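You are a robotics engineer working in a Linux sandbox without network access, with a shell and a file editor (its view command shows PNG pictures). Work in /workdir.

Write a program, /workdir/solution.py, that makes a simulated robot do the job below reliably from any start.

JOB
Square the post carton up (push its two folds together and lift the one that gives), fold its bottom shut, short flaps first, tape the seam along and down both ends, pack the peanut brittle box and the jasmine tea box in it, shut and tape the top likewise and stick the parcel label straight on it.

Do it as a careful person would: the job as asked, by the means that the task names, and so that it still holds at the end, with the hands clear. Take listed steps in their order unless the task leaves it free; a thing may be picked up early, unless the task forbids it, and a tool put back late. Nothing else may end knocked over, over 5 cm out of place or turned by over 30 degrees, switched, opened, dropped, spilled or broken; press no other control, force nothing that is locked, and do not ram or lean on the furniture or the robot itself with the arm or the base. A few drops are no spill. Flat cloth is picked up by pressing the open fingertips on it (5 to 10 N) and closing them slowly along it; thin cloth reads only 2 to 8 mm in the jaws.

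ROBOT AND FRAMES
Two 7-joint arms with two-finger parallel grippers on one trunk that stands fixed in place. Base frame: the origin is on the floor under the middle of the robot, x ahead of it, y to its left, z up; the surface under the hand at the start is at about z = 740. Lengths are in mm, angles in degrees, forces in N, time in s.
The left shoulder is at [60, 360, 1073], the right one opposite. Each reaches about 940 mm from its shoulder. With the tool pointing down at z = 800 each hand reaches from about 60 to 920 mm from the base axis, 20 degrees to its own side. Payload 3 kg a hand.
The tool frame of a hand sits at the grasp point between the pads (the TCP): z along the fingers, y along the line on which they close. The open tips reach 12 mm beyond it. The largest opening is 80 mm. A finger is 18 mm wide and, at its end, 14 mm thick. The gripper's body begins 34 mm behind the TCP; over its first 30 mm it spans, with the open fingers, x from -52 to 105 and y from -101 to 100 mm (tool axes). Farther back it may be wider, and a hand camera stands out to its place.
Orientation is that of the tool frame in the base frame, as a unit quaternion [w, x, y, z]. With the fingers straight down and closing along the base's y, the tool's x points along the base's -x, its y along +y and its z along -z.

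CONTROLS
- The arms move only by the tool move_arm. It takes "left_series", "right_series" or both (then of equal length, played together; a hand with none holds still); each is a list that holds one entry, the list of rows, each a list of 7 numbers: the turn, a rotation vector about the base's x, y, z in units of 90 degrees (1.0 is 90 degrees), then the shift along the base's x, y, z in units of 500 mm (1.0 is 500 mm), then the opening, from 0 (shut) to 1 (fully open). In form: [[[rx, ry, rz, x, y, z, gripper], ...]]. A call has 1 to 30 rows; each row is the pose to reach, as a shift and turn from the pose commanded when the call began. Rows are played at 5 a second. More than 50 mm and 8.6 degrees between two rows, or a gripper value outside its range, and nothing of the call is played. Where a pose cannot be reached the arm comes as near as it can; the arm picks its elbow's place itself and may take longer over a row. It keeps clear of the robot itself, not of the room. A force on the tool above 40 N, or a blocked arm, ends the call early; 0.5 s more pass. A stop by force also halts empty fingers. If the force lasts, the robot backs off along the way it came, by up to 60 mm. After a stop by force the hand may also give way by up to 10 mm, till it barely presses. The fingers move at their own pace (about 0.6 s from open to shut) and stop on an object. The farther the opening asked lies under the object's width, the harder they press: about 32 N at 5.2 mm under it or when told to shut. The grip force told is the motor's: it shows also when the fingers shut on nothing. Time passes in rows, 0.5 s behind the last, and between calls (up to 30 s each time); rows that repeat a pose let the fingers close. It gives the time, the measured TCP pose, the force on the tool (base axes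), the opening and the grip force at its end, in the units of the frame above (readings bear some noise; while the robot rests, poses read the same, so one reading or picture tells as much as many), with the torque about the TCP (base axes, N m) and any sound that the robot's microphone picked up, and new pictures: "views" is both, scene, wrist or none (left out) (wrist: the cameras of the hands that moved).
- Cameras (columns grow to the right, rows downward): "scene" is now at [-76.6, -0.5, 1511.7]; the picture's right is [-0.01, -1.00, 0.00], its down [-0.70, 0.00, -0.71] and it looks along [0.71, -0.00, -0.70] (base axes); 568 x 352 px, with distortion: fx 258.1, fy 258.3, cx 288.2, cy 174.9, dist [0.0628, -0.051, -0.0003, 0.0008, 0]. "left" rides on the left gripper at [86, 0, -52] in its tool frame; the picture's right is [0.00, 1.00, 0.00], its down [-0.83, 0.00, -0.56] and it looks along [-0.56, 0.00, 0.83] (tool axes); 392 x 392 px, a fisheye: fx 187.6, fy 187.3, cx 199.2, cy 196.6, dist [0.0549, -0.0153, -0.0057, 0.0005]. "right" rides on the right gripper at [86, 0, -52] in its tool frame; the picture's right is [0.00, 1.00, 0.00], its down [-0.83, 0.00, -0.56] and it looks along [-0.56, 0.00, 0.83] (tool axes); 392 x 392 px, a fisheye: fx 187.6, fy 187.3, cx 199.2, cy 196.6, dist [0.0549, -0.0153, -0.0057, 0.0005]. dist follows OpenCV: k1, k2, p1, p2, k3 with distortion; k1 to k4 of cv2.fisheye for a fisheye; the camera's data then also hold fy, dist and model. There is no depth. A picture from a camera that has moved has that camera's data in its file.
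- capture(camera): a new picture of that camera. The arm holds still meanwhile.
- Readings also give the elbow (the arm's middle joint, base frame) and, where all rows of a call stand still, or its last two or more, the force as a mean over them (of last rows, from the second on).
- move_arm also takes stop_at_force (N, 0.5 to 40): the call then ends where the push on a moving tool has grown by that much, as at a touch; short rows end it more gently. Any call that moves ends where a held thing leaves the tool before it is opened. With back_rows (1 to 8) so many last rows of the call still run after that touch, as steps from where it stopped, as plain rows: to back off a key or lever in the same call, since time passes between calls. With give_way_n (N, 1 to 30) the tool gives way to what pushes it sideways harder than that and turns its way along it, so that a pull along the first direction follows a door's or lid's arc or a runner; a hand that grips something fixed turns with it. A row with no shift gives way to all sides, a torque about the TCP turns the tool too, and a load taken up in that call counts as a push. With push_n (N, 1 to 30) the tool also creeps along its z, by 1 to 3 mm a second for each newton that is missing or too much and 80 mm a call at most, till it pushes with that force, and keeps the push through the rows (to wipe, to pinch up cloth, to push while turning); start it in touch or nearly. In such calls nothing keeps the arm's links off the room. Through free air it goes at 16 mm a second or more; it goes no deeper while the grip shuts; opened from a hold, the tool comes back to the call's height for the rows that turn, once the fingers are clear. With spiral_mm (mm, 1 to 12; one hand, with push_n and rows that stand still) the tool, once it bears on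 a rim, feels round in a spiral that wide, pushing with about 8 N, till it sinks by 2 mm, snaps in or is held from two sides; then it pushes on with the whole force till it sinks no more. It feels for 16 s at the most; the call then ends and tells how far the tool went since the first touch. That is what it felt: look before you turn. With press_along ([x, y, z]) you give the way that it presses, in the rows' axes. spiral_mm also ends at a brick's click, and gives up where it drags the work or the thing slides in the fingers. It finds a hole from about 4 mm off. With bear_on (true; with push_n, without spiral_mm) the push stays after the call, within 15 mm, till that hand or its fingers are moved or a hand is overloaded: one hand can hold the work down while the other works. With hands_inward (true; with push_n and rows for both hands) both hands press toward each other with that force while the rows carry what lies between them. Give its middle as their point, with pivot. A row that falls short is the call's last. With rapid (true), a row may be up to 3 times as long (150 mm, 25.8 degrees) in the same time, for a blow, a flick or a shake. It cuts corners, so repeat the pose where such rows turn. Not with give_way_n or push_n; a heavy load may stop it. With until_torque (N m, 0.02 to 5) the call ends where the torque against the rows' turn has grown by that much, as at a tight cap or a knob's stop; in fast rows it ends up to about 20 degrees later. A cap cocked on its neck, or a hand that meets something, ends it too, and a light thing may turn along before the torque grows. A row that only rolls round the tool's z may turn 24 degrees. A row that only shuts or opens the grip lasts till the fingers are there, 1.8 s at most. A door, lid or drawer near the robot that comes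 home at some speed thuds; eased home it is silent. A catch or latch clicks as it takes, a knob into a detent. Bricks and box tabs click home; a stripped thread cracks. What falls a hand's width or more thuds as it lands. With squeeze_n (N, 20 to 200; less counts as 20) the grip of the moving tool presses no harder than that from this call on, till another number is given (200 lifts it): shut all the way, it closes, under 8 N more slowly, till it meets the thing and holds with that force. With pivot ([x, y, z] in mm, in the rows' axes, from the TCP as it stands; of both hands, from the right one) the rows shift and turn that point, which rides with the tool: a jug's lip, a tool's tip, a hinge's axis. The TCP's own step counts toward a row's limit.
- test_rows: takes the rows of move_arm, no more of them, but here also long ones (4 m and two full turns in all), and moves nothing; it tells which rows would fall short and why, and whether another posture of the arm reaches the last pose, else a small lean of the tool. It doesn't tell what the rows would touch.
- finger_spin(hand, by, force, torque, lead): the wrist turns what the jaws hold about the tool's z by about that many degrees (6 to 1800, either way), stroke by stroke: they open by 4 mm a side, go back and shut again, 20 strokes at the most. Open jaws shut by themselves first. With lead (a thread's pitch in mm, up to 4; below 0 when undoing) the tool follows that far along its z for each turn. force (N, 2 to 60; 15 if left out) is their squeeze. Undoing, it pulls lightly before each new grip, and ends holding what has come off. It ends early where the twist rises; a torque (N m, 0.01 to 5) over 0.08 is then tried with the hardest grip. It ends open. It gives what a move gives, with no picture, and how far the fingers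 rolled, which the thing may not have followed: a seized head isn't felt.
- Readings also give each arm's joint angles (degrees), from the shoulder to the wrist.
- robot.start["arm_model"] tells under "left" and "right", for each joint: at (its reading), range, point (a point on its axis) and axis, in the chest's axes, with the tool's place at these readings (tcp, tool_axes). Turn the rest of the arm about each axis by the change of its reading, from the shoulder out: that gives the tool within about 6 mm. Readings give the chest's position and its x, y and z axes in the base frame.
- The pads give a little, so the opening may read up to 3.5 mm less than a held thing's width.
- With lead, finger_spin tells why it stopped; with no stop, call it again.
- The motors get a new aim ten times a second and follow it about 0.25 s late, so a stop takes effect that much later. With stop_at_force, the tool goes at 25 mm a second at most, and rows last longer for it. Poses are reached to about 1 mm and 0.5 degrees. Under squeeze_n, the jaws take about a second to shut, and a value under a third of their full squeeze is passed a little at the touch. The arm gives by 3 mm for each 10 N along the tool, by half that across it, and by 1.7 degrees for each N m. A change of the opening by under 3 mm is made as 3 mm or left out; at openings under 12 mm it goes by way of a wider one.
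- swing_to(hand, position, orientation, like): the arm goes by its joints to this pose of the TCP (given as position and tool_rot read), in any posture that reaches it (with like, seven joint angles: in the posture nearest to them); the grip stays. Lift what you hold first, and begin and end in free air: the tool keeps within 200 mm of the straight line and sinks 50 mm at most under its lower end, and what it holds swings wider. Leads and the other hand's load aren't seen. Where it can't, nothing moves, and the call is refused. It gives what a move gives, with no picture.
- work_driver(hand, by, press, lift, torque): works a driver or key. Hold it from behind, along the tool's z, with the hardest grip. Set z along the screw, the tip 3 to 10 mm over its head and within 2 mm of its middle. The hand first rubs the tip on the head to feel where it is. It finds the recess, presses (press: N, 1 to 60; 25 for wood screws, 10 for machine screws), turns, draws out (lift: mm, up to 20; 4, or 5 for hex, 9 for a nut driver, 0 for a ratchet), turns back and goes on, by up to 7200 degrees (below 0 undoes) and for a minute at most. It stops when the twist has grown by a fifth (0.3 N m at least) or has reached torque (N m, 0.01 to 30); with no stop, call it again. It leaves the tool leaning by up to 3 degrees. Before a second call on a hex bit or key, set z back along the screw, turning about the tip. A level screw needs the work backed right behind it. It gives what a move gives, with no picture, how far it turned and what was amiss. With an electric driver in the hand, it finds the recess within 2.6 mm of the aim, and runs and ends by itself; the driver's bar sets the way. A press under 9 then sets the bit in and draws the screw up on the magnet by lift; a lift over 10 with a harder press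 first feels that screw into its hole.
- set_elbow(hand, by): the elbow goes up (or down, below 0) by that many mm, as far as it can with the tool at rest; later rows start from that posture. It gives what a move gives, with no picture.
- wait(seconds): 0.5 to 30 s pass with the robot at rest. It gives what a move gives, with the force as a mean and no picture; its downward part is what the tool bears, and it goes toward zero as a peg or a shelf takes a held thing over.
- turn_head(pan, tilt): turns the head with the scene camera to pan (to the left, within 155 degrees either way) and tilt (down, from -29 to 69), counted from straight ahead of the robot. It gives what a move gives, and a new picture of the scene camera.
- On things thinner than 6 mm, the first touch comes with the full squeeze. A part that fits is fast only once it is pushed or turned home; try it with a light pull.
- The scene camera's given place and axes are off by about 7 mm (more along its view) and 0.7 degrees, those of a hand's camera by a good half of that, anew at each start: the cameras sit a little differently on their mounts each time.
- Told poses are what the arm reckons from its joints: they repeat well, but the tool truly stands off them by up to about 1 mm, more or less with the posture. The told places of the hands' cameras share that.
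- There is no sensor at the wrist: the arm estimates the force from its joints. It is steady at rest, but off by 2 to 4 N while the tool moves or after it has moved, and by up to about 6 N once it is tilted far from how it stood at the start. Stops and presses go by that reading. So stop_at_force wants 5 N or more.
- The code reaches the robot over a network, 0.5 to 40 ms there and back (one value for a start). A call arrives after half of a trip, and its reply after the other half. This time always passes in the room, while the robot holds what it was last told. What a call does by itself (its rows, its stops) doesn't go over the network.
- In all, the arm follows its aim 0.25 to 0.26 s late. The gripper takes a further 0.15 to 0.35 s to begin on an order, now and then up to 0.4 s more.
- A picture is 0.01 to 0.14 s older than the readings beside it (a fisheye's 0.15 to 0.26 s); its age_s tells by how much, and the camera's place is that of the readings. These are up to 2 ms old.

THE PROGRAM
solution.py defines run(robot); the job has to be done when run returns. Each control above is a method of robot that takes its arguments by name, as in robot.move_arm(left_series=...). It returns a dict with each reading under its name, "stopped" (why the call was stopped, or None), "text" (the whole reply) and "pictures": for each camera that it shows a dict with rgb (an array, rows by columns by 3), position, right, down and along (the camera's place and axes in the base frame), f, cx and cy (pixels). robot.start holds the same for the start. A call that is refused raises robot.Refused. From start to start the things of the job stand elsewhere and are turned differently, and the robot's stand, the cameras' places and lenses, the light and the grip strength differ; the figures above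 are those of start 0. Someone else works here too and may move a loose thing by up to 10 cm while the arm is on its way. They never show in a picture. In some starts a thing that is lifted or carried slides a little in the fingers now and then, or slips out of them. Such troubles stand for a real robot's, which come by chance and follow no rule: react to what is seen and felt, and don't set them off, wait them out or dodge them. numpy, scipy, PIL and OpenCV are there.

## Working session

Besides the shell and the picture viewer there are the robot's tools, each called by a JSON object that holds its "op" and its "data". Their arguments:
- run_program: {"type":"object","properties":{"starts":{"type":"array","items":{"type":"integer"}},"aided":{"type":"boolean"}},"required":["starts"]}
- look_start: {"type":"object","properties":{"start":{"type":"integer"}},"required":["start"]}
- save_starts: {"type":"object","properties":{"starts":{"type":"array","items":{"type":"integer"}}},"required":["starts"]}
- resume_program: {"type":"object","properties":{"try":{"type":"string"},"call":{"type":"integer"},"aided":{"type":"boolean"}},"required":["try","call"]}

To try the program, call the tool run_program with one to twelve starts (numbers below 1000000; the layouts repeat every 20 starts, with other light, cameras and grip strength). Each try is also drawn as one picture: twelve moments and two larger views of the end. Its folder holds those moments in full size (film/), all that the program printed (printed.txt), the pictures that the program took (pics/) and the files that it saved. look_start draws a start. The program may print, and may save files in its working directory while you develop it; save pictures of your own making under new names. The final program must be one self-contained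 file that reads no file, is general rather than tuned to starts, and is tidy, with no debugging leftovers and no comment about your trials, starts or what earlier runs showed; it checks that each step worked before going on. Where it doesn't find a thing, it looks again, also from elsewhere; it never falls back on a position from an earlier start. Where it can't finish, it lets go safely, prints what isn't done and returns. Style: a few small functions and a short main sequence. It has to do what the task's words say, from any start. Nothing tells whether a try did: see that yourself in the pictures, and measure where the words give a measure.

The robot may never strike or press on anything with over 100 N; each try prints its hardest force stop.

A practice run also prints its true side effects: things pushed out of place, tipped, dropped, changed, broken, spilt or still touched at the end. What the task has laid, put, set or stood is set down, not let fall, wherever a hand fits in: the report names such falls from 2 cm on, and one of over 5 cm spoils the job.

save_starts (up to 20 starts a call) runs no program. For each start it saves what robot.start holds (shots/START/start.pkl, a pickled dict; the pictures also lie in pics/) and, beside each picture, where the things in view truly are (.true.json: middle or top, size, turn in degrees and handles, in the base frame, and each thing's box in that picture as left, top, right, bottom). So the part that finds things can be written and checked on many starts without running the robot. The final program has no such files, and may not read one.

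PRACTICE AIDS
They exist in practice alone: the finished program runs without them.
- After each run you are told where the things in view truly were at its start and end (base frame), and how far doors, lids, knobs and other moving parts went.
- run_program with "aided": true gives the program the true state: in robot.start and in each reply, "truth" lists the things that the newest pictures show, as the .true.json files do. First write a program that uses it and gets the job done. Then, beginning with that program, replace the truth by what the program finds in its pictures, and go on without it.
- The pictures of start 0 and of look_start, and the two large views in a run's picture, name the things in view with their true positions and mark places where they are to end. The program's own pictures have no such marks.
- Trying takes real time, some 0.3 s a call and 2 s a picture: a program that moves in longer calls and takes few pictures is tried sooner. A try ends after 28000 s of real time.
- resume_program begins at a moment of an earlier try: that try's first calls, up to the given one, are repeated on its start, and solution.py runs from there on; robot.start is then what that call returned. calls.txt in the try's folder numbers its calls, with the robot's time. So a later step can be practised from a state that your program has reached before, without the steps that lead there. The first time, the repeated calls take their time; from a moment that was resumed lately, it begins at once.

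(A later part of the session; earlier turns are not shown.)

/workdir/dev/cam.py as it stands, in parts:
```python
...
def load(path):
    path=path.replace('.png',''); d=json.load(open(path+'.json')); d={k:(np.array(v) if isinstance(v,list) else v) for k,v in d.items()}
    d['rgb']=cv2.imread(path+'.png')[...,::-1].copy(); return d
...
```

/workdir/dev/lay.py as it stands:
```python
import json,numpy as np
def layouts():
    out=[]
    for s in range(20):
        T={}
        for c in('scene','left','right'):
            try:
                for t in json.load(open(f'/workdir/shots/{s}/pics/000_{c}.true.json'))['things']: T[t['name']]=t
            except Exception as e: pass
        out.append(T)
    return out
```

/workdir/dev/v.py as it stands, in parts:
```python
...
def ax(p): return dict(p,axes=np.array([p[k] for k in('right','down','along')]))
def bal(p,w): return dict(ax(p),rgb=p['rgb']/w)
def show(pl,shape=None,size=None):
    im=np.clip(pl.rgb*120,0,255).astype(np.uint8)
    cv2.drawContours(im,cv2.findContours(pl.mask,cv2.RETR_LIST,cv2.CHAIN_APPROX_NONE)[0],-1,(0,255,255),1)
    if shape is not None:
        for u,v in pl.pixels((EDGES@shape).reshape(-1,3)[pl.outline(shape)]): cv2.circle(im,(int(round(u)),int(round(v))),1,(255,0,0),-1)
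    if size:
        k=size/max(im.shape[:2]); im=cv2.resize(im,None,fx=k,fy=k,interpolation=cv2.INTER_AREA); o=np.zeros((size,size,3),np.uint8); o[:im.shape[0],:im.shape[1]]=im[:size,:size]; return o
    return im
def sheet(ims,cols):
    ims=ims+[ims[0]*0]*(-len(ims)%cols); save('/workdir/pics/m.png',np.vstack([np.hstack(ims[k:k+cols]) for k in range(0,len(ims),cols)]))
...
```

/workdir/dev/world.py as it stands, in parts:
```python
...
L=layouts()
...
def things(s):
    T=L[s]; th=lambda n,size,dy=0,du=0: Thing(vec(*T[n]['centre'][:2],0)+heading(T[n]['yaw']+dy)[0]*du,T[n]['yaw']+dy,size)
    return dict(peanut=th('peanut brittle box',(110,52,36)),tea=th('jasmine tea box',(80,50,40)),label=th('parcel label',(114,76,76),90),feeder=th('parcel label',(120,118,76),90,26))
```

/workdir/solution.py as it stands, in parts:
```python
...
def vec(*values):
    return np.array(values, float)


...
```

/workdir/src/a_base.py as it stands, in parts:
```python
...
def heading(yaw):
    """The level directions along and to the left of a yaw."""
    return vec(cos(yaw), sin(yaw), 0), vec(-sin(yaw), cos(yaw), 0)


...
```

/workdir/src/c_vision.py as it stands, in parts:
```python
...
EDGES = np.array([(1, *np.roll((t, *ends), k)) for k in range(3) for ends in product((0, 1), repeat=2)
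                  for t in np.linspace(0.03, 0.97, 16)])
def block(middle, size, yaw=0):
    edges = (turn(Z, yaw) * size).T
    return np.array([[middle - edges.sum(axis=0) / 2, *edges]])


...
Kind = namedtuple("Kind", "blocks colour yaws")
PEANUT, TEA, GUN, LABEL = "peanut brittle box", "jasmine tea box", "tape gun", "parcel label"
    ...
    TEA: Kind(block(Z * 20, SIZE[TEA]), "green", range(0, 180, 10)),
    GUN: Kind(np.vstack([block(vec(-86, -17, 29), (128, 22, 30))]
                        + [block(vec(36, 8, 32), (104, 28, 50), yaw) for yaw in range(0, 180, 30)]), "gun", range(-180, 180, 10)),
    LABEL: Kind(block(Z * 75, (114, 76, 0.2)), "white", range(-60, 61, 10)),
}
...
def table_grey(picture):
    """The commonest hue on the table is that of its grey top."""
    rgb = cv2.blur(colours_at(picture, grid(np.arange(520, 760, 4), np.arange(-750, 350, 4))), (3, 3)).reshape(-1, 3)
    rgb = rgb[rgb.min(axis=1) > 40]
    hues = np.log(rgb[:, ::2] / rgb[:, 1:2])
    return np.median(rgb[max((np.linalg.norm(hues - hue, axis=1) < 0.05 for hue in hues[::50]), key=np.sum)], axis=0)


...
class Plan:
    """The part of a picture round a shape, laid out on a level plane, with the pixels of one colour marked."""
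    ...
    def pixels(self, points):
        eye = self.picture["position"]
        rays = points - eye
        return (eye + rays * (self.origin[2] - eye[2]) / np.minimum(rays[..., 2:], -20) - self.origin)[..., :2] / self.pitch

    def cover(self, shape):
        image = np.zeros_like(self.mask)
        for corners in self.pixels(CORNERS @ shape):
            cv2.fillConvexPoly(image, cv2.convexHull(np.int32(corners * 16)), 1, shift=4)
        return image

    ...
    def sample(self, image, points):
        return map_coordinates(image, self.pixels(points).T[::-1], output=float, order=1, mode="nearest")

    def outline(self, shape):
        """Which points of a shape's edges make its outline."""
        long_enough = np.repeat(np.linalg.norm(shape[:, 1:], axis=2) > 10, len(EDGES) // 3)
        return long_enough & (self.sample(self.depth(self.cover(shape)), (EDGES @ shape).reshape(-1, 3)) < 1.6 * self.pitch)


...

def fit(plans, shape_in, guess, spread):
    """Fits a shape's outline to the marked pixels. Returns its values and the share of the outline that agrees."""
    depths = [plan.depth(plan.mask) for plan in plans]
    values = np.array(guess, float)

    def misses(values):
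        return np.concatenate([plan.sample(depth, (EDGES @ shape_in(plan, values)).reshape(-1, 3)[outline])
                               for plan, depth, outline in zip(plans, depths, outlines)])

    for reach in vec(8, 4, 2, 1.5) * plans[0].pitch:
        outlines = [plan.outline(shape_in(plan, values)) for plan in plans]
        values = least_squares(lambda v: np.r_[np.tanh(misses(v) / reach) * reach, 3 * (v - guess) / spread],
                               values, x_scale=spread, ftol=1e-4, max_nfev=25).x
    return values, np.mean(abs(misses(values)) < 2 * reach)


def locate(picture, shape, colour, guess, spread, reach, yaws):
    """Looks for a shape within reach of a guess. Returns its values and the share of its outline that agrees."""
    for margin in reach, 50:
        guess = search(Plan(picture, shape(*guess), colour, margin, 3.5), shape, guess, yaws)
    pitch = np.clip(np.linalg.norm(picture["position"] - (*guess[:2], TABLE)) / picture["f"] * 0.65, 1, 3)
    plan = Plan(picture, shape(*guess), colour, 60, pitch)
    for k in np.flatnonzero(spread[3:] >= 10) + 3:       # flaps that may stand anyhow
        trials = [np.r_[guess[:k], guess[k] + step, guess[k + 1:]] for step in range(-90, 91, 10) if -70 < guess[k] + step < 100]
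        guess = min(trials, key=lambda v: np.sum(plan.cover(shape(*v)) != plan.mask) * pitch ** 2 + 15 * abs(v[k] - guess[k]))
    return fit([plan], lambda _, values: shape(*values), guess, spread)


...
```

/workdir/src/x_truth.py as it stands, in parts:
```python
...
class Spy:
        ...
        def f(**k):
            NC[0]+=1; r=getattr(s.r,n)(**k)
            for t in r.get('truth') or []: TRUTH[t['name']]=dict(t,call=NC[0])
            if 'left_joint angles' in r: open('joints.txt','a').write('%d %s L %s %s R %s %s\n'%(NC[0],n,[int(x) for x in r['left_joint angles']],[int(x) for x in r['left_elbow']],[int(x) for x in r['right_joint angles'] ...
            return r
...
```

```bash
cd /workdir/dev; cat v.py sv.py c6.py world.py dry.py; cat kin.py
```

```text
import sys,time; sys.path.insert(0,'/workdir/dev')
for f in('a_base','b_types','c_vision'): exec(open('/workdir/src/%s.py'%f).read())
from sv import surveys
from cam import load,save
np.set_printoptions(precision=1,suppress=True,linewidth=200)
def ax(p): return dict(p,axes=np.array([p[k] for k in('right','down','along')]))
def bal(p,w): return dict(ax(p),rgb=p['rgb']/w)
def show(pl,shape=None,size=None):
    im=np.clip(pl.rgb*120,0,255).astype(np.uint8)
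    cv2.drawContours(im,cv2.findContours(pl.mask,cv2.RETR_LIST,cv2.CHAIN_APPROX_NONE)[0],-1,(0,255,255),1)
    if shape is not None:
        for u,v in pl.pixels((EDGES@shape).reshape(-1,3)[pl.outline(shape)]): cv2.circle(im,(int(round(u)),int(round(v))),1,(255,0,0),-1)
    if size:
        k=size/max(im.shape[:2]); im=cv2.resize(im,None,fx=k,fy=k,interpolation=cv2.INTER_AREA); o=np.zeros((size,size,3),np.uint8); o[:im.shape[0],:im.shape[1]]=im[:size,:size]; return o
    return im
def sheet(ims,cols):
    ims=ims+[ims[0]*0]*(-len(ims)%cols); save('/workdir/pics/m.png',np.vstack([np.hstack(ims[k:k+cols]) for k in range(0,len(ims),cols)]))
def cams(o,T):
    D=dict(o); g=T['post carton']; v=vec(*g['centre'][:2],g['yaw']+90,2)
    W={c:table_grey(ax(D[t])) for c,t in(('scene','scene'),('left','parked left'),('right','parked right'))}; E={}
    E['right'],v,q=calibrate([bal(c,W['right']) for t,c in o if t=='cal right'],v,vec(30,30,10,.1,3,3,5,.3,.3,.3))
    E['scene'],_,q2=calibrate([bal(D['scene'],W['scene'])],v,vec(.1,.1,.1,.1,5,5,9,.6,.6,.6))
    E['left'],_,q3=calibrate([bal(D['parked left'],W['left'])],v,vec(.1,.1,.1,.1,3,3,5,.3,.3,.3))
    return (lambda p,c: remounted(bal(p,W[c]),E[c])),E,(q,q2,q3)
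import pickle,glob,sys,numpy as np
sys.path.insert(0,'/workdir/dev')
def surveys():
    out={}
    for f in sorted(glob.glob('/workdir/runs/*/survey.pkl')):
        out[int(f.split('start')[1].split('/')[0])]=pickle.load(open(f,'rb'))
    return out
from v import *
S=surveys(); ims=[]
for s,(o,T) in S.items():
    D=dict(o); C,E,q=cams(o,T); sc=C(D['scene'],'scene'); line='%2d'%s; t0=time.time()
    for n,tn,dy,tag,cam in((LABEL,LABEL,90,'label','left'),(GUN,'red tape gun',0,'gun high','right')):
        K=KINDS[n]; tr=vec(*T[tn]['centre'][:2],T[tn]['yaw']+dy); per=180 if n in SIZE else 360
        def err(v): e=v-tr; e[2]=(e[2]+per/2)%per-per/2; return '%3.0f %3.0f %4.1f'%tuple(e)
        v,q=locate(sc,partial(placed,K.blocks),K.colour,vec(650,-150,0),vec(30,30,15),650,K.yaws); line+=' || %s %.2f'%(err(v),q)
        if tag in D:
            K=KINDS[n]; p=C(D[tag],cam); sh=partial(placed,K.blocks)
            v,q=locate(p,sh,K.colour,v,vec(30,30,15),140,K.yaws); line+=' | %s %.2f'%(err(v),q)
            if s in(0,6,14,9): ims.append(show(Plan(p,sh(*v),K.colour,30,1),sh(*v),240))
    f=edge_across(sc,np.arange(280,580,3),np.arange(-400,250,5),(.5,.9)); b=edge_across(sc,np.arange(660,1020,3),np.arange(-420,-120,5),(.85,1.15))
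    t=T['leaflet']; foot=vec(*t['centre'])-heading(t['yaw']+90)[0]*96.5
    print(line,'|| front %d %.2f foot err %d %d'%(np.polyval(f,-220),f[0],np.polyval(b,foot[1])-foot[0],-np.degrees(np.arctan(b[0]))-t['yaw']-90),'%.0fs'%(time.time()-t0))
sheet(ims,8)
from dry import *
from lay import layouts
from sv import surveys
L=layouts()
for s,(o,T) in surveys().items(): L[s]={**L[s],**T}
L[19]['leaflet']=dict(centre=[991,-300,873],yaw=-90)
def things(s):
    T=L[s]; th=lambda n,size,dy=0,du=0: Thing(vec(*T[n]['centre'][:2],0)+heading(T[n]['yaw']+dy)[0]*du,T[n]['yaw']+dy,size)
    return dict(peanut=th('peanut brittle box',(110,52,36)),tea=th('jasmine tea box',(80,50,40)),label=th('parcel label',(114,76,76),90),feeder=th('parcel label',(120,118,76),90,26))
import sys; sys.path.insert(0,'/workdir/dev')
for f in('a_base','b_types','c_vision','d_steps'): exec(open('/workdir/src/%s.py'%f).read())
note=lnote=lambda *a:None
class Dry(Arms):
    def __init__(s): s.pose={h:(*PARKED[h][:2],80.) for h in HANDS}; s.log=[]; s.w=4; s.state={}
    def move(s,step=40,swivel=7.5,hold=0,left=None,right=None,**o):
        w={h:p if isinstance(p,list) else [p] for h,p in zip(HANDS,(left,right)) if p is not None}
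        for h,r in s.rows(w,8,3).items(): s.log+=[(h,p) for p in r]; s.pose[h]=r[-1]
    def touch(s,h,pose,force=6,**k):
        d=pose[0]-s.pose[h][0]; s.move(**{h:shifted(pose,-unit(d)*12)}); return 12.
    def swing(s,h,pose,like=None): s.pose[h]=(pose[0],pose[1],s.pose[h][2] if pose[2] is None else pose[2]); s.log.append((h,s.pose[h]))
    def width(s,h): return s.w
    def picture(s,c): pass
def hand_points(op):
    g=lambda a,b,n: np.linspace(a,b,n)
    P=[(x,y,-d) for x in(-20,20) for y in g(-100,100,21) for d in (34,67,100)]+[(x,y,-d) for x in(-52,-28) for y in(-16,16) for d in(40,60,80)]
    P+=[(x,y,-d) for x,d in((50,42),(70,42),(95,42),(105,65),(80,80)) for y in(-14,0,14)]+[(44*cos(a),44*sin(a),-d) for a in range(0,360,30) for d in g(105,230,8)]
    P+=[(x,s*(op/2+y),z) for x in(-9,9) for s in(-1,1) for y,z in((0,12),(14,12),(19,-2),(32,-20))]
    return np.array(P,float)
def cloud(log): return np.vstack([p+hand_points(o)@R.T for h,(p,R,o) in log])
def table(P,origin,title,xs=range(-300,301,40)):
    P=P-origin-Z*TABLE; print(title,'  x:',*['%4d'%x for x in xs])
    for top in 42,62,80:
        for sg in 1,-1:
            row=[]
            for x in xs:
                m=(abs(P[:,0]-x)<=20)&(P[:,2]<top); row.append('%4d'%(sg*(sg*P[m,1]).max()) if m.any() else '   .')
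            print(' '*(len(title)-8),'z<%d %s    '%(top,'L' if sg>0 else 'R'),*row)
import numpy as np, pickle
from scipy.spatial.transform import Rotation as Rot
def _rot(a,t):
    K=np.array([[0,-a[2],a[1]],[a[2],0,-a[0]],[-a[1],a[0],0]]); return np.eye(3)+np.sin(t)*K+(1-np.cos(t))*K@K
class Arm:
    def __init__(s,start,h):
        m=start['arm_model'][h]; A=np.array(start['chest axes']).T; c=np.array(start['chest position'])
        s.at=np.array(m['at']); s.lim=np.array(m['range']); s.pt=np.array(m['point'])@A.T+c; s.ax=np.array(m['axis'])@A.T
        s.ax/=np.linalg.norm(s.ax,axis=1,keepdims=True); s.tcp=A@np.array(m['tcp'])+c; s.R0=Rot.from_matrix(A@np.array(m['tool_axes']).T).as_matrix()
    def fk(s,q):
        R=np.eye(3); t=np.zeros(3); P=[];Ax=[]
        for i in range(7):
            p=R@s.pt[i]+t; a=R@s.ax[i]; P.append(p); Ax.append(a)
            M=_rot(a,np.radians(q[i]-s.at[i])); R=M@R; t=M@(t-p)+p
        return R@s.tcp+t,R@s.R0,np.array(P),np.array(Ax)
    def ik(s,p,R,q,n=60,gain=.3):
        q=np.array(q,float); mid=s.lim.mean(1); half=(s.lim[:,1]-s.lim[:,0])/2
        for k in range(n):
            pp,RR,P,A=s.fk(q); e=np.r_[(p-pp)/300,Rot.from_matrix(R@RR.T).as_rotvec()]
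            J=np.vstack([np.cross(A,pp-P).T/300,A.T])
            Jp=J.T@np.linalg.inv(J@J.T+1e-3*np.eye(6)); z=-gain*((q-mid)/half)**7*(k<n-8)
            dq=Jp@e+(np.eye(7)-Jp@J)@z; dq*=min(1,.3/(np.abs(dq).max()+1e-12))
            q=np.clip(q+np.degrees(dq),s.lim[:,0],s.lim[:,1])
        pp,RR,P,A=s.fk(q)
        return q,np.linalg.norm(p-pp)+np.degrees(Rot.from_matrix(R@RR.T).magnitude())*3
    def margin(s,q): return min((q-s.lim[:,0]).min(),(s.lim[:,1]-q).min())
def arms(st=19):
    d=pickle.load(open(f'/workdir/shots/{st}/start.pkl','rb')); return {h:Arm(d,h) for h in('left','right')}
from scipy.spatial.transform import Slerp
def follow(arm,poses,q):
    """min joint margin & max error along waypoints"""
    q,e=arm.ik(*poses[0],q); Q=[q]; m=arm.margin(q); E=e
    for (p0,R0),(p1,R1) in zip(poses,poses[1:]):
        rv=Rot.from_matrix(R1@R0.T).as_rotvec(); n=max(2,int(np.degrees(np.linalg.norm(rv))/12),int(np.linalg.norm(p1-p0)/60))
        for t in np.linspace(0,1,n+1)[1:]:
            q,e=arm.ik(p0+(p1-p0)*t,Rot.from_rotvec(rv*t).as_matrix()@R0,q,n=16); m=min(m,arm.margin(q)); E=max(E,e)
        Q.append(q)
    return m,E,Q
def best(arm,poses,n=14,seed=0,top=1):
    rng=np.random.default_rng(seed); out=[]
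    for i in range(n):
        q0=[rng.uniform(-90,90),rng.uniform(10,70),rng.uniform(-30,30),100,rng.uniform(-140,140),rng.uniform(40,120),rng.uniform(-180,90)]
        q,e=arm.ik(*poses[0],q0)
        if e>3: continue
        m,E,Q=follow(arm,poses,q)
        if E<6: out.append((m,Q))
    out.sort(key=lambda x:-x[0]); return out[:top]
```

View /workdir/start0/pics/000_scene.png

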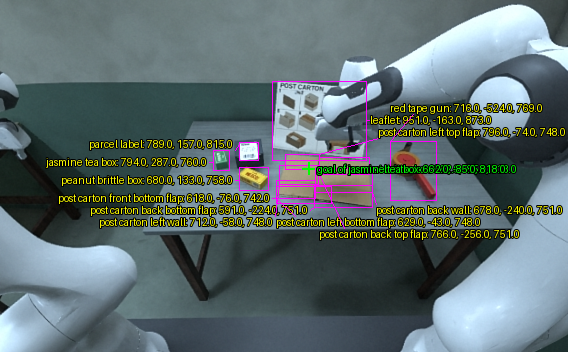

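```bash
cd /workdir/runs; cat 059_start39/printed.txt | cut -c1-220 | head -90; ls 059_start39/pics | wc -l; for d in 06[0-8]_start39; do echo $d $(wc -l < $d/calls.txt); tail -3 $d/printed.txt | cut -c1-200; done
```

```text
lying #33 [617.0, -296.0, 742.0] 0.0 85.7
box #49 [ 593.7 -246.4] 4.0 83.1 (0.0, 0.1, 0.0, -0.0)
box #57 [ 589.6 -245.3] 3.0 87.2 (0.0, -1.5, 47.5, -0.0)
box #65 [ 592.5 -248.3] 3.0 87.3 (-0.0, -1.5, 47.4, 47.3)
box #73 [ 595.7 -247.3] 2.0 87.4 (-0.0, -1.4, 66.0, 47.2)
box #83 [ 594.7 -247.3] 2.0 87.4 (-0.1, -1.4, 66.0, 65.4)
box #95 [ 592.1 -244.3] 1.0 87.4 (43.9, -1.4, 83.8, 88.6)
box #105 [ 589.6 -244.3] 1.0 89.3 (38.4, 44.6, 87.1, 86.6)
box #112 [ 588.8 -245.3] 1.0 89.9 (90.3, 90.3, 90.0, 90.0)
  near wall [589.0, -245.0, 911.0] 1.0 #133 FL [ 1.2 -0.8 23.5] FR [-4.5  3.  -2.6] MR [-0.19, 0.98, -0.24] w 22.5
  cut [589.0, -245.0, 911.0] 1.0 #135 FL [ 0.5 -0.3 23.4] FR [-5.4  1.8  0.2] MR [-0.04, 0.83, -0.13] w 22.5
box #149 [ 588.9 -245.3] 1.0 89.8 (90.3, 90.2, 90.0, 90.0)
  clamp [590.0, -246.0, 911.0] 1.0 #156 FL [-1.1 14.1  6. ] FR [ -0.2 -11.8   2.2] MR [-0.01, 0.06, -0.08] w 60.1
  rolled [662.0, -216.0, 870.0] -155.0 #158 FL [ 1.2 11.3  4.1] FR [ 0.6 -9.8  0.3] MR [-0.24, -0.15, -0.21] w 60.1
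  down [661.0, -215.0, 854.0] 90.0 #161 FL [ 2.5 -1.9  2.9] FR [0.7 4.6 2. ] MR [-0.12, 0.12, -0.06] w 59.8
  pinched [661.0, -215.0, 854.0] 89.0 #171 FL [2.5 1.8 1.4] FR [2.2 0.3 0.7] MR [0.08, 0.13, 0.11] w 59.8
  hanging [585.0, -212.0, 773.0] -180.0 #173 FL [-1.2 -0.4  0.2] FR [-0.5 -0.6  0.2] MR [0.09, -0.11, 0.07] w 59.8
  down [585.0, -216.0, 748.0] 180.0 #176 FL [-0.7 -0.1  1.3] FR [-0.6 -0.8  0.2] MR [0.07, -0.04, 0.01] w 59.8
box #184 [ 584.7 -215.3] 0.0 89.8 (0.1, 1.0, 0.0, 0.0)
  inside [585.0, -215.0, 748.0] 180.0 #189 FL [ 0.2 -0.4  2.1] FR [0.4 1.5 1.4] MR [-0.13, -0.02, -0.04] w 79.8
  spread [585.0, -215.0, 748.0] -180.0 #191 FL [-0.4 -3.1  6.2] FR [0.5 3.  5.8] MR [-0.11, -0.03, 0.06] w 79.8
box #199 [ 585.7 -215.3] 0.0 89.8 (-30.2, -30.3, 0.0, 0.0)
PACK 201
[525.0, 179.0, 760.0] 162.0
[614.0, 32.0, 758.0] -96.0
[-80.   0.   0.]
[549.0, 30.0, 758.0] -97.0
48.5 17.0
{'name': 'peanut brittle box', 'centre': [587.0, -216.0, 761.0], 'size': [110.0, 52.0, 36.0], 'yaw': 90.0, 'tilt': 0, 'foot_top_z': [743.0, 779.0], 'call': 228}
[525.0, 179.0, 760.0] 162.0
46.6 18.2
{'name': 'jasmine tea box', 'centre': [586.0, -216.0, 799.0], 'size': [80.0, 50.0, 40.0], 'yaw': -90.0, 'tilt': 0, 'foot_top_z': [779.0, 819.0], 'call': 244}
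box #250 [ 585.7 -214.3] 0.0 89.8 (-30.2, -30.2, 0.0, 0.0)
  raised None None #256 FL [1.4 1.8 1.4] FR [ 0.3 -1.   2. ] MR [-0.12, -0.05, -0.08] w 79.8
SHUT 261
Traceback (most recent call last):
  File "solution.py", line 762, in run
    box=shut(arms,eyes,box); print('TAPE',NC[0]); tape(arms,eyes,box)
  File "solution.py", line 431, in shut
    box = eyes.standing(box)
  File "solution.py", line 739, in standing
    s.above(box.middle,box.yaw,box.hinge+75); T=s.snap(); b=true_box(T,box.hinge)
                                                            ~~~~~~~~^^^^^^^^^^^^^
  File "solution.py", line 716, in true_box
    g=T['post carton inside']; ax,lt=heading(g['yaw']); c=vec(*g['top'])*F
      ~^^^^^^^^^^^^^^^^^^^^^^
KeyError: 'post carton inside'
116
060_start39 377
Refused: it found no way there; nothing moved
061_start39 21
  File "solution.py", line 140, in go
    raise Failed(reason)
<run_path>.Failed: stopped in row 30 (left hand): the force on the tool passed its limit at 40 N (the readings are from after the stop); the commanded pose is now the measured one
062_start39 103
11 87.4 [-0.5  1.9] [-2.9 11. ] [ 0.2 -1.1] [-0.5  3.9] False
11 90.5 [-0.8  1.2] [-1.8  8.7] [ 0.  -0.9] [-1.  4.] False
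11 93.7 [-0.6  1. ] [-1.9 11.8] [ 0.4 -0.7] [-1.1  4. ] False
063_start39 50
76.3 [620.0, -305.0, 742.0] [0.4 5.5 2.9] [0.09, 0.07, 0.22] [ 0.4 -4.8 10.2] [0.9 1.3 0.8] False
77.0 [620.0, -305.0, 742.0] [0.6 3.9 3. ] [0.07, 0.12, 0.23] [ 0.4 -4.3 10.6] [0.5 1.4 0.3] False
77.8 [620.0, -305.0, 742.0] [0.7 4.4 3. ] [0.07, 0.11, 0.23] [ 2.  -3.1  8.5] [0.3 1.6 0.3] False
064_start39 276
  File "solution.py", line 151, in touch
    raise Failed(reason or "the %s hand touched nothing" % hand)
<run_path>.Failed: the right hand touched nothing
065_start39 18
  File "solution.py", line 140, in go
    raise Failed(reason)
<run_path>.Failed: stopped in row 6 (left hand): the force on the tool passed its limit at 40 N (the readings are from after the stop); the commanded pose is now the measured one
066_start39 39
  peel #29 [655.2  30.  866.9] [[701.0, 30.0, 842.0], -90.0, 29, [815.0, 869.0], [76.0, 114.0, 0.0]] FL [ 1.7  2.6 -1. ] [1.6 1.9 1. ] 0.2
  peel #32 [651.2  30.  881.9] [[693.0, 30.0, 850.0], -90.0, 39, [815.0, 885.0], [76.0, 114.0, 0.0]] FL [ 0.8  2.6 -1.6] [1.3 1.8 1.1] 0.2
  up #35 [651.2  30.  960. ] [[688.0, 30.0, 923.0], -90.0, 47, [883.0, 962.0], [76.0, 114.0, 0.0]] FL [ 1.3  3.  -0.5] [0.9 0.1 0.9] 0.2
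067_start39 211
  File "solution.py", line 140, in go
    raise Failed(reason)
<run_path>.Failed: stopped in row 8 (left hand): the force on the tool passed its limit at 40 N (the readings are from after the stop); the commanded pose is now the measured one
068_start39 209
  File "solution.py", line 140, in go
    raise Failed(reason)
<run_path>.Failed: stopped in row 1 (left hand): the force on the tool changed by as much as was asked; the commanded pose now lies on the row's line, as far along as the tool got
```

```bash
cd /workdir/runs; cat ../dev/cam.py | head -40; ls 059_start39/pics | grep png | tr '\n' ' '; echo; cat 060_start39/printed.txt | cut -c1-200 | sed -n 30,60p; ls 060_start39/pics | grep right.png | tr '\n' ' '; echo;  cat 064_start39/printed.txt | cut -c1-200 | head -40
```

```text
import numpy as np, cv2, json
def load(path):
    path=path.replace('.png',''); d=json.load(open(path+'.json')); d={k:(np.array(v) if isinstance(v,list) else v) for k,v in d.items()}
    d['rgb']=cv2.imread(path+'.png')[...,::-1].copy(); return d
def project(c,P):
    P=np.asarray(P,float)-c['position']; x,y,z=P@c['right'],P@c['down'],P@c['along']; k=c['dist']
    if c['model']=='fisheye':
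        r=np.hypot(x,y)+1e-9; t=np.arctan2(r,z); t2=t*t; s=t*(1+t2*(k[0]+t2*(k[1]+t2*(k[2]+t2*k[3]))))/r; u,v=x*s,y*s
    else:
        x,y=x/z,y/z; r2=x*x+y*y; s=1+r2*(k[0]+r2*(k[1]+r2*k[4])); u=x*s+2*k[2]*x*y+k[3]*(r2+2*x*x); v=y*s+k[2]*(r2+2*y*y)+2*k[3]*x*y
    return np.stack([u*c['f']+c['cx'],v*c['fy']+c['cy']],-1)
def ray(c,uv):
    uv=np.asarray(uv,float).reshape(-1,1,2); K=np.array([[c['f'],0,c['cx']],[0,c['fy'],c['cy']],[0,0,1]])
    n=(cv2.fisheye.undistortPoints(uv,K,np.array(c['dist'],float)) if c['model']=='fisheye' else cv2.undistortPoints(uv,K,np.array(c['dist'],float))).reshape(-1,2)
    d=n[:,:1]*c['right']+n[:,1:]*c['down']+c['along']; return d/np.linalg.norm(d,axis=1,keepdims=True)
def rectify(c,o,a,b,ar,br,res=1.0,grid=0):
    """plane o + a*A + b*B; a -> columns, b -> rows upward"""
    A=np.arange(ar[0],ar[1],res); B=np.arange(br[1],br[0],-res)
    P=o+A[None,:,None]*a+B[:,None,None]*b; uv=project(c,P).astype(np.float32)
    im=cv2.remap(c['rgb'],uv[...,0],uv[...,1],cv2.INTER_CUBIC)
    if grid:
        ov=im.copy()
        for g in range(int(np.ceil(ar[0]/grid))*grid,int(ar[1]),grid):
            x=int(round((g-ar[0])/res)); cv2.line(ov,(x,0),(x,im.shape[0]),(0,255,255),1)
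        for g in range(int(np.ceil(br[0]/grid))*grid,int(br[1]),grid):
            y=int(round((br[1]-g)/res)); cv2.line(ov,(0,y),(im.shape[1],y),(0,255,255),1)
        im=cv2.addWeighted(im,.75,ov,.25,0)
        for g in range(int(np.ceil(ar[0]/grid))*grid,int(ar[1]),grid): cv2.putText(im,str(g),(int((g-ar[0])/res),12),0,.35,(255,255,0))
        for g in range(int(np.ceil(br[0]/grid))*grid,int(br[1]),grid): cv2.putText(im,str(g),(0,int((br[1]-g)/res)),0,.35,(255,255,0))
    return im
def save(p,im): cv2.imwrite(p,np.ascontiguousarray(im[...,::-1]))
def gam(im,g=.6): return (255*(im/255.)**g).astype(np.uint8)
000_left.png 000_right.png 000_scene.png 006_scene.png 044_scene.png 045_right.png 065_scene.png 066_right.png 074_scene.png 075_right.png 083_scene.png 084_right.png 092_scene.png 093_right.png 104_scene.png 105_right.png 118_scene.png 119_right.png 129_scene.png 130_right.png 136_scene.png 137_right.png 138_scene.png 162_scene.png 164_scene.png 178_scene.png 179_right.png 186_scene.png 188_scene.png 191_scene.png 202_scene.png 204_scene.png 207_scene.png 214_scene.png 215_right.png 220_scene.png 222_scene.png 229_scene.png 230_right.png 233_scene.png 234_left.png 235_scene.png 236_left.png 244_scene.png 245_left.png 251_left.png 254_left.png 260_left.png 261_scene.png 262_left.png 268_left.png 271_left.png 277_left.png 282_scene.png 283_right.png 289_scene.png 297_scene.png 298_right.png 
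           ~~~~~~~~~~~~^^
Refused: it found no way there; nothing moved
310_right.png 318_right.png 326_right.png 334_right.png 344_right.png 356_right.png 366_right.png 373_right.png 413_right.png 
lying #33 [618.0, -297.0, 742.0] 0.0 85.2
box #49 [ 592.2 -246.4] 4.0 82.7 (0.0, 0.1, 0.0, -0.0)
box #57 [ 588.6 -245.3] 1.0 87.0 (0.0, -1.5, 47.5, -0.0)
box #65 [ 589.3 -247.3] 1.0 87.2 (-0.1, -1.4, 47.4, 47.4)
box #73 [ 589.1 -247.3] 1.0 87.4 (-0.1, -1.4, 65.3, 47.4)
box #83 [ 589.1 -247.3] 1.0 87.4 (-0.1, -1.4, 65.2, 65.2)
box #95 [ 595.7 -244.4] -1.0 87.4 (43.6, -1.4, 83.8, 88.6)
box #105 [ 592.1 -244.3] -1.0 89.4 (38.0, 44.8, 87.0, 86.4)
box #112 [ 593.8 -244.3] -2.0 89.9 (90.3, 90.3, 90.0, 90.0)
  near wall [593.0, -244.0, 911.0] -2.0 #133 FL [ 0.2 -0.7 23.6] FR [-5.6  3.6 -2.2] MR [-0.17, 1.16, -0.31] w 22.5
  cut [593.0, -243.0, 911.0] -2.0 #135 FL [ 0.4 -0.9 23.4] FR [-7.7  1.6  0.8] MR [-0.1, 0.93, -0.21] w 22.5
box #149 [ 593.9 -243.3] -2.0 89.8 (90.3, 90.2, 90.0, 90.0)
  clamp [595.0, -244.0, 911.0] -2.0 #156 FL [-0.5 12.8  5.2] FR [  0.6 -11.3   2.1] MR [-0.02, 0.06, -0.04] w 60.1
  rolled [683.0, -216.0, 871.0] -66.0 #158 FL [ 1.3 12.   3.6] FR [  1.  -10.7   0.6] MR [-0.03, 0.16, -0.41] w 60.1
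  down [682.0, -215.0, 854.0] 90.0 #161 FL [ 2.3 -2.5  3.4] FR [-0.5  2.1  1. ] MR [-0.05, 0.24, -0.32] w 59.8
  pinched [682.0, -214.0, 854.0] -86.0 #171 FL [2.3 3.5 0.9] FR [ 0.7 -0.3  0.1] MR [0.1, -0.08, 0.0] w 59.8
  hanging [604.0, -212.0, 772.0] -180.0 #173 FL [-0.9  1.1  0.4] FR [ 0.2 -0.9  1. ] MR [0.13, -0.16, -0.04] w 59.8
  down [605.0, -215.0, 748.0] -180.0 #176 FL [-0.5 -0.1  2.5] FR [1.6 0.5 0.3] MR [-0.04, -0.01, -0.05] w 59.8
box #184 [ 604.7 -215.3] 0.0 89.8 (-0.1, 0.6, 0.1, 0.0)
  inside [605.0, -215.0, 748.0] -180.0 #189 FL [ 0.  -0.8  1.7] FR [-0.3  0.7  0.9] MR [-0.04, 0.03, -0.07] w 79.8
  spread [605.0, -215.0, 748.0] -180.0 #191 FL [-0.2 -4.4  6.2] FR [0.  1.9 6. ] MR [0.0, 0.09, -0.06] w 79.8
box #199 [ 604.7 -215.3] 0.0 89.8 (-29.4, -30.3, 0.1, 0.0)
PACK 201
[525.0, 179.0, 760.0] 162.0
[614.0, 34.0, 758.0] -96.0
[-80.   0.   0.]
[539.0, 35.0, 758.0] -91.0
48.5 17.3
{'name': 'peanut brittle box', 'centre': [605.0, -215.0, 762.0], 'size': [110.0, 52.0, 36.0], 'yaw': 90.0, 'tilt': 0, 'foot_top_z': [744.0, 780.0], 'call': 228}
[525.0, 179.0, 760.0] 162.0
46.6 16.9
{'name': 'jasmine tea box', 'centre': [604.0, -217.0, 800.0], 'size': [80.0, 50.0, 40.0], 'yaw': -90.0, 'tilt': 0, 'foot_top_z': [780.0, 820.0], 'call': 244}
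box #250 [ 604.7 -215.3] 0.0 89.8 (-29.3, -30.3, 0.1, 0.0)
  raised None None #256 FL [1.4 1.1 1.9] FR [-1.1 -0.9  0.9] MR [-0.05, -0.09, -0.17] w 79.8
SHUT 261
box #265 [ 605. -215.] 0.0 89.8 (-9.0, -10.1, 0.1, 0.0)
box #273 [ 619. -215.] 0.0 89.8 (-9.0, -10.1, 47.5, 0.0)
Traceback (most recent call last):
```

```bash
cd /workdir/src; python3 - <<'E'
import re
s=open('c_vision.py').read()
old=s[s.index("    GUN: Kind("):s.index("    LABEL: Kind(")]
new='''    GUN: Kind(np.vstack([block(vec(-89, -17, 29), (128, 22, 30))]
                        + [block(vec(34, 10, 47), (102, 27.3, 20), yaw) for yaw in range(0, 180, 30)]), "gun", range(-180, 180, 10)),
'''
open('c_vision.py','w').write(s.replace(old,new))
E
cd /workdir/dev; cat > c7.py <<'E'
from v import *
R='/workdir/runs/059_start39/pics/'
W=table_grey(ax(load(R+'000_right'))); print(W)
T=[('066',917,593.7,-246.4,4,83.1,0,0,0,0),('075',917,589.6,-245.3,3,87.2,0,-1.5,47.5,0),('084',917,592.5,-248.3,3,87.3,0,-1.5,47.4,47.3),('093',917,595.7,-247.3,2,87.4,0,-1.4,66,47.2),
('105',917,594.7,-247.3,2,87.4,0,-1.4,66,65.4),('119',917,592.1,-244.3,1,87.4,43.9,-1.4,83.8,88.6),('130',917,589.6,-244.3,1,89.3,38.4,44.6,87.1,86.6),('137',917,588.8,-245.3,1,89.9,90.3,90.3,90,90),
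('179',917,588.9,-245.3,1,89.8,90,90,90,90),('215',842.75,584.7,-215.3,0,89.8,0,1,0,0),('230',842.75,585.7,-215.3,0,89.8,-30,-30,0,0),('283',842.75,585.7,-214.3,0,89.8,-30,-30,0,0)]
ims=[]
for n,h,*t in T:
    p=bal(load(R+n+'_right'),W); t=vec(*t); sh=partial(standing_shape,h); g=t+vec(12,-10,3,2,4,-4,4,4); t0=time.time()
    v,q=locate(p,sh,'card',g,vec(30,30,10,4,6,6,6,6),100,g[2]+np.arange(-12,13,4))
    print(n,v-t,'%.2f %.1fs'%(q,time.time()-t0)); ims.append(show(Plan(p,sh(*v),'card',30,1),sh(*v),330))
sheet(ims,4)
E
python3 c7.py
```

```text
[109.6 118.  118.9]
066 [-0.5  7.   0.2  0.   4.8  0.3  2.7  3.6] 0.96 0.3s
075 [0.6 5.1 0.  0.4 3.8 1.5 1.9 4.6] 0.94 0.2s
084 [ 2.   5.6 -0.3  0.2  3.4  1.7  1.5  7.3] 0.70 0.1s
093 [-4.8  4.3  0.6 -0.   2.8  2.1 13.   4.7] 0.75 0.1s
105 [-5.2  4.8  0.5 -0.2  2.5  1.9 10.7  0.2] 0.78 0.1s
119 [-3.6  1.1  0.5 -1.   1.3  4.1  4.6  5.9] 0.79 0.2s
130 [-3.3  1.8  0.1 -0.8  0.7  2.   4.3  7.1] 0.63 0.2s
137 [-3.3  6.5 -0.3  0.3  4.  -7.4  4.   2.9] 0.41 0.1s
179 [-0.8  6.3 -0.4  3.4  4.2 -4.4  4.2  3.9] 0.62 0.2s
215 [-5.7 -0.1 -0.   0.1 -0.5  5.   6.4 -0.8] 0.70 0.2s
230 [ 1.8  5.6  0.1 -0.1  5.6  2.1  0.2  5.3] 0.65 0.2s
283 [-2.   4.9  0.5  1.7  5.7  1.9  2.   2.5] 0.67 0.2s
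```

View /workdir/pics/m.png

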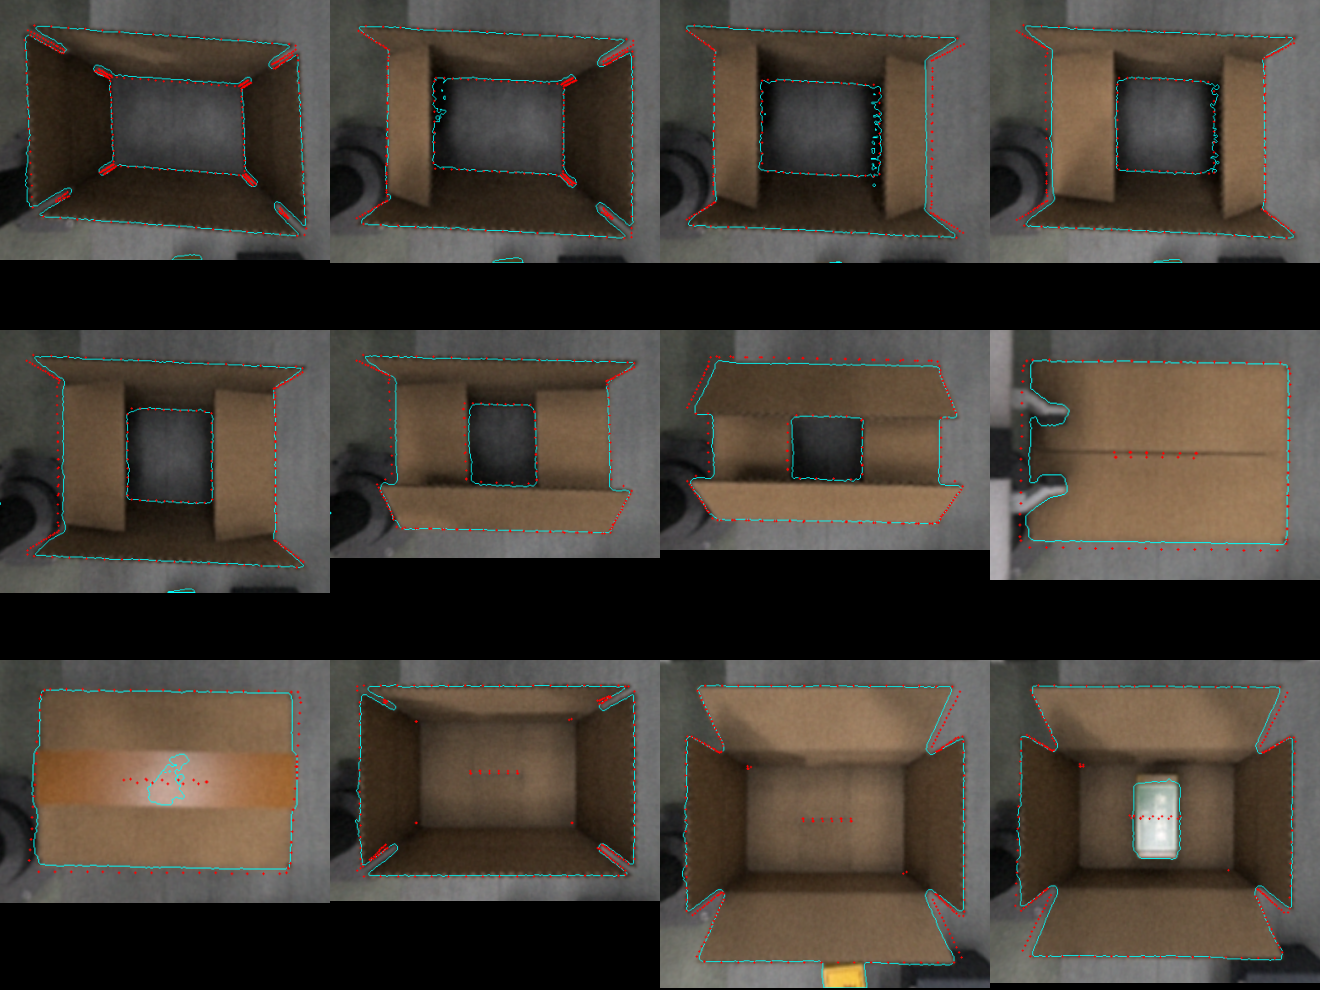

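```bash
cd /workdir/src; python3 - <<'E'
s=open('c_vision.py').read()
s=s.replace('''        return long_enough & (self.sample(self.depth(self.cover(shape)), (EDGES @ shape).reshape(-1, 3)) < 1.6 * self.pitch)''',
'''        cover = cv2.morphologyEx(self.cover(shape), cv2.MORPH_CLOSE, np.ones([int(5 / self.pitch) * 2 + 1] * 2))
        return long_enough & (self.sample(self.depth(cover), (EDGES @ shape).reshape(-1, 3)) < 1.6 * self.pitch)''')
old=s[s.index("def fit("):s.index("def locate(")]
new='''def fit(plans, shape_in, guess, spread):
    """Fits a shape's outline to the marked pixels. Returns its values and the share of the outline that agrees."""
    depths = [plan.depth(plan.mask) for plan in plans]
    guess, spread = np.r_[guess, 0], np.r_[spread, 0.5]         # the last value is the margin that blur adds
    values = guess

    def misses(values):
        return np.concatenate([plan.sample(depth, (EDGES @ shape_in(plan, values[:-1])).reshape(-1, 3)[outline])
                               for plan, depth, outline in zip(plans, depths, outlines)]) - values[-1]

    for reach in vec(8, 4, 2, 1.5) * plans[0].pitch:
        outlines = [plan.outline(shape_in(plan, values[:-1])) for plan in plans]
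        values = least_squares(lambda v: np.r_[np.tanh(misses(v) / reach) * reach, 3 * (v - guess) / spread],
                               values, x_scale=spread, ftol=1e-4, max_nfev=25).x
    return values[:-1], np.mean(abs(misses(values)) < 2 * reach)


'''
open('c_vision.py','w').write(s.replace(old,new))
E
cd /workdir/dev; python3 c7.py; python3 c6.py; cat > c8.py <<'E'
from v import *
R='/workdir/runs/059_start39/pics/'
ims=[cv2.resize(load(R+n)['rgb'],(330,330)) for n in('251_left','254_left','260_left','268_left','271_left','277_left','045_right','179_right')]
sheet(ims,4)
E
python3 c8.py
```

```text
[109.6 118.  118.9]
066 [-0.3  4.6  0.2  0.3  2.8  2.   2.1  3.7] 0.94 0.1s
075 [ 0.5  3.7 -0.3  0.5  2.7  2.4  2.1  4.5] 0.95 0.1s
084 [-3.6  5.1 -0.6  0.2  3.   1.7  7.5  2.2] 0.76 0.2s
093 [-3.7  4.8  0.5 -0.4  2.6  1.2 11.7  6.5] 0.93 0.2s
105 [-3.2  4.7  0.6 -0.4  1.7  1.4  9.1  4.8] 0.97 0.1s
119 [-3.6  1.4  0.5 -0.9  0.7  3.8  4.5  5.8] 0.79 0.2s
130 [-1.7  4.6  0.4  0.3  1.7  2.   4.2  4.8] 0.88 0.2s
137 [-3.3  4.9 -1.4  1.   4.2 -4.   4.   3.9] 0.61 0.1s
179 [ -3.1   6.3  -0.5   0.8   4.3 -11.8   4.1   3.9] 0.74 0.2s
215 [-1.1  4.2 -0.   0.3  2.8  1.9  2.8  2.8] 0.93 0.1s
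230 [-0.3  4.   0.3 -0.   0.2  3.   0.9  3.2] 0.94 0.2s
283 [-1.9  4.8  0.4  1.4  5.2  1.7  2.   2.4] 0.75 0.2s
 1 ||  -3  -1  0.9 1.00 |   2   2  0.5 1.00 ||   1   1 -0.0 0.75 |   0   0 -0.6 0.83 || front 342 0.00 foot err 3 0 0s
 0 ||  -4   1  0.2 1.00 |   5   4  0.1 1.00 ||   1   3  1.0 0.76 |  -0   1  0.2 0.85 || front 441 -0.01 foot err 0 1 0s
10 ||  -0   2  0.6 1.00 |   4   2  0.2 1.00 ||   7   1  1.1 0.77 |   3   1  0.1 0.83 || front 393 -0.01 foot err 6 1 0s
13 ||   1  -2 -0.5 1.00 |  11  -2 -0.7 1.00 ||  -0   6  2.3 0.76 |   1   1 -0.5 0.86 || front 390 0.00 foot err 5 0 0s
14 ||  -2   1  0.8 1.00 |   2   2  0.2 1.00 ||   4   4  1.6 0.79 |   2   1 -0.3 0.91 || front 390 0.00 foot err 4 0 0s
15 ||  -0  -1 -0.3 1.00 |   6  -1 -0.3 1.00 ||   3   1  0.6 0.77 |   2  -2 -0.3 0.90 || front 438 0.00 foot err 6 0 0s
17 ||  -5   1  0.8 1.00 |  -4   0  0.2 1.00 ||   5   5  2.0 0.77 |   0   1  0.0 0.90 || front 446 -0.03 foot err 2 1 0s
 3 ||   1  -2 -0.1 1.00 |   4  -4  0.1 0.98 ||   1   0  0.7 0.72 |   0  -1 -0.4 0.84 || front 393 0.00 foot err 4 0 0s
 6 ||   0  -1  0.3 1.00 |   5  -0  0.4 1.00 ||   3   4  2.7 0.75 |   2   1 -0.7 0.89 || front 441 0.00 foot err 7 0 0s
 9 ||   1  -1 -0.7 1.00 |   3  -3 -0.2 1.00 ||  -1   0 -0.6 0.74 |   1  -1 -0.8 0.86 || front 294 0.00 foot err 3 1 0s
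```

View /workdir/pics/m.png

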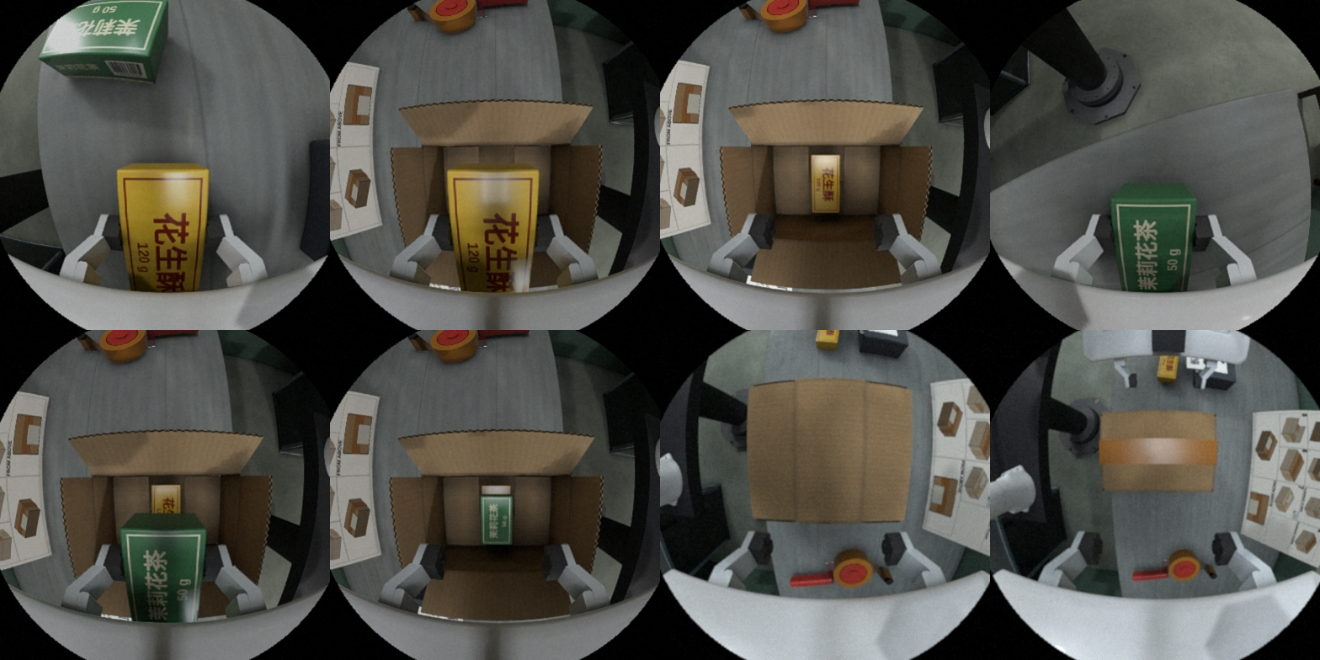

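```bash
cd /workdir/dev; cat > p1.py <<'E'
from world import *
np.set_printoptions(precision=0,suppress=True,linewidth=200)
def flat_of(s):
    T=L[s]
    if 'post carton' in T and 'yaw' in T['post carton']:
        g=T['post carton']; yaw=g['yaw']+90; return vec(*g['centre'][:2],0)-heading(yaw)[1]*75,yaw
for s in sorted(L):
    T=L[s]; th=things(s); f=flat_of(s); g=T.get('red tape gun',{}); b=T.get('leaflet',{})
    print(s,f and (f[0][:2],f[1]),'P',th['peanut'].middle[:2],th['peanut'].yaw,'T',th['tea'].middle[:2],th['tea'].yaw,'L',th['label'].middle[:2],th['label'].yaw,'G',g.get('centre',[0,0])[:2],g.get('yaw'),'B',b.get('centre',[0,0])[:2],b.get('yaw'))
E
python3 p1.py
```

```text
Traceback (most recent call last):
  File "/workdir/dev/p1.py", line 7, in <module>
    for s in sorted(L):
             ~~~~~~^^^
TypeError: '<' not supported between instances of 'dict' and 'dict'
```

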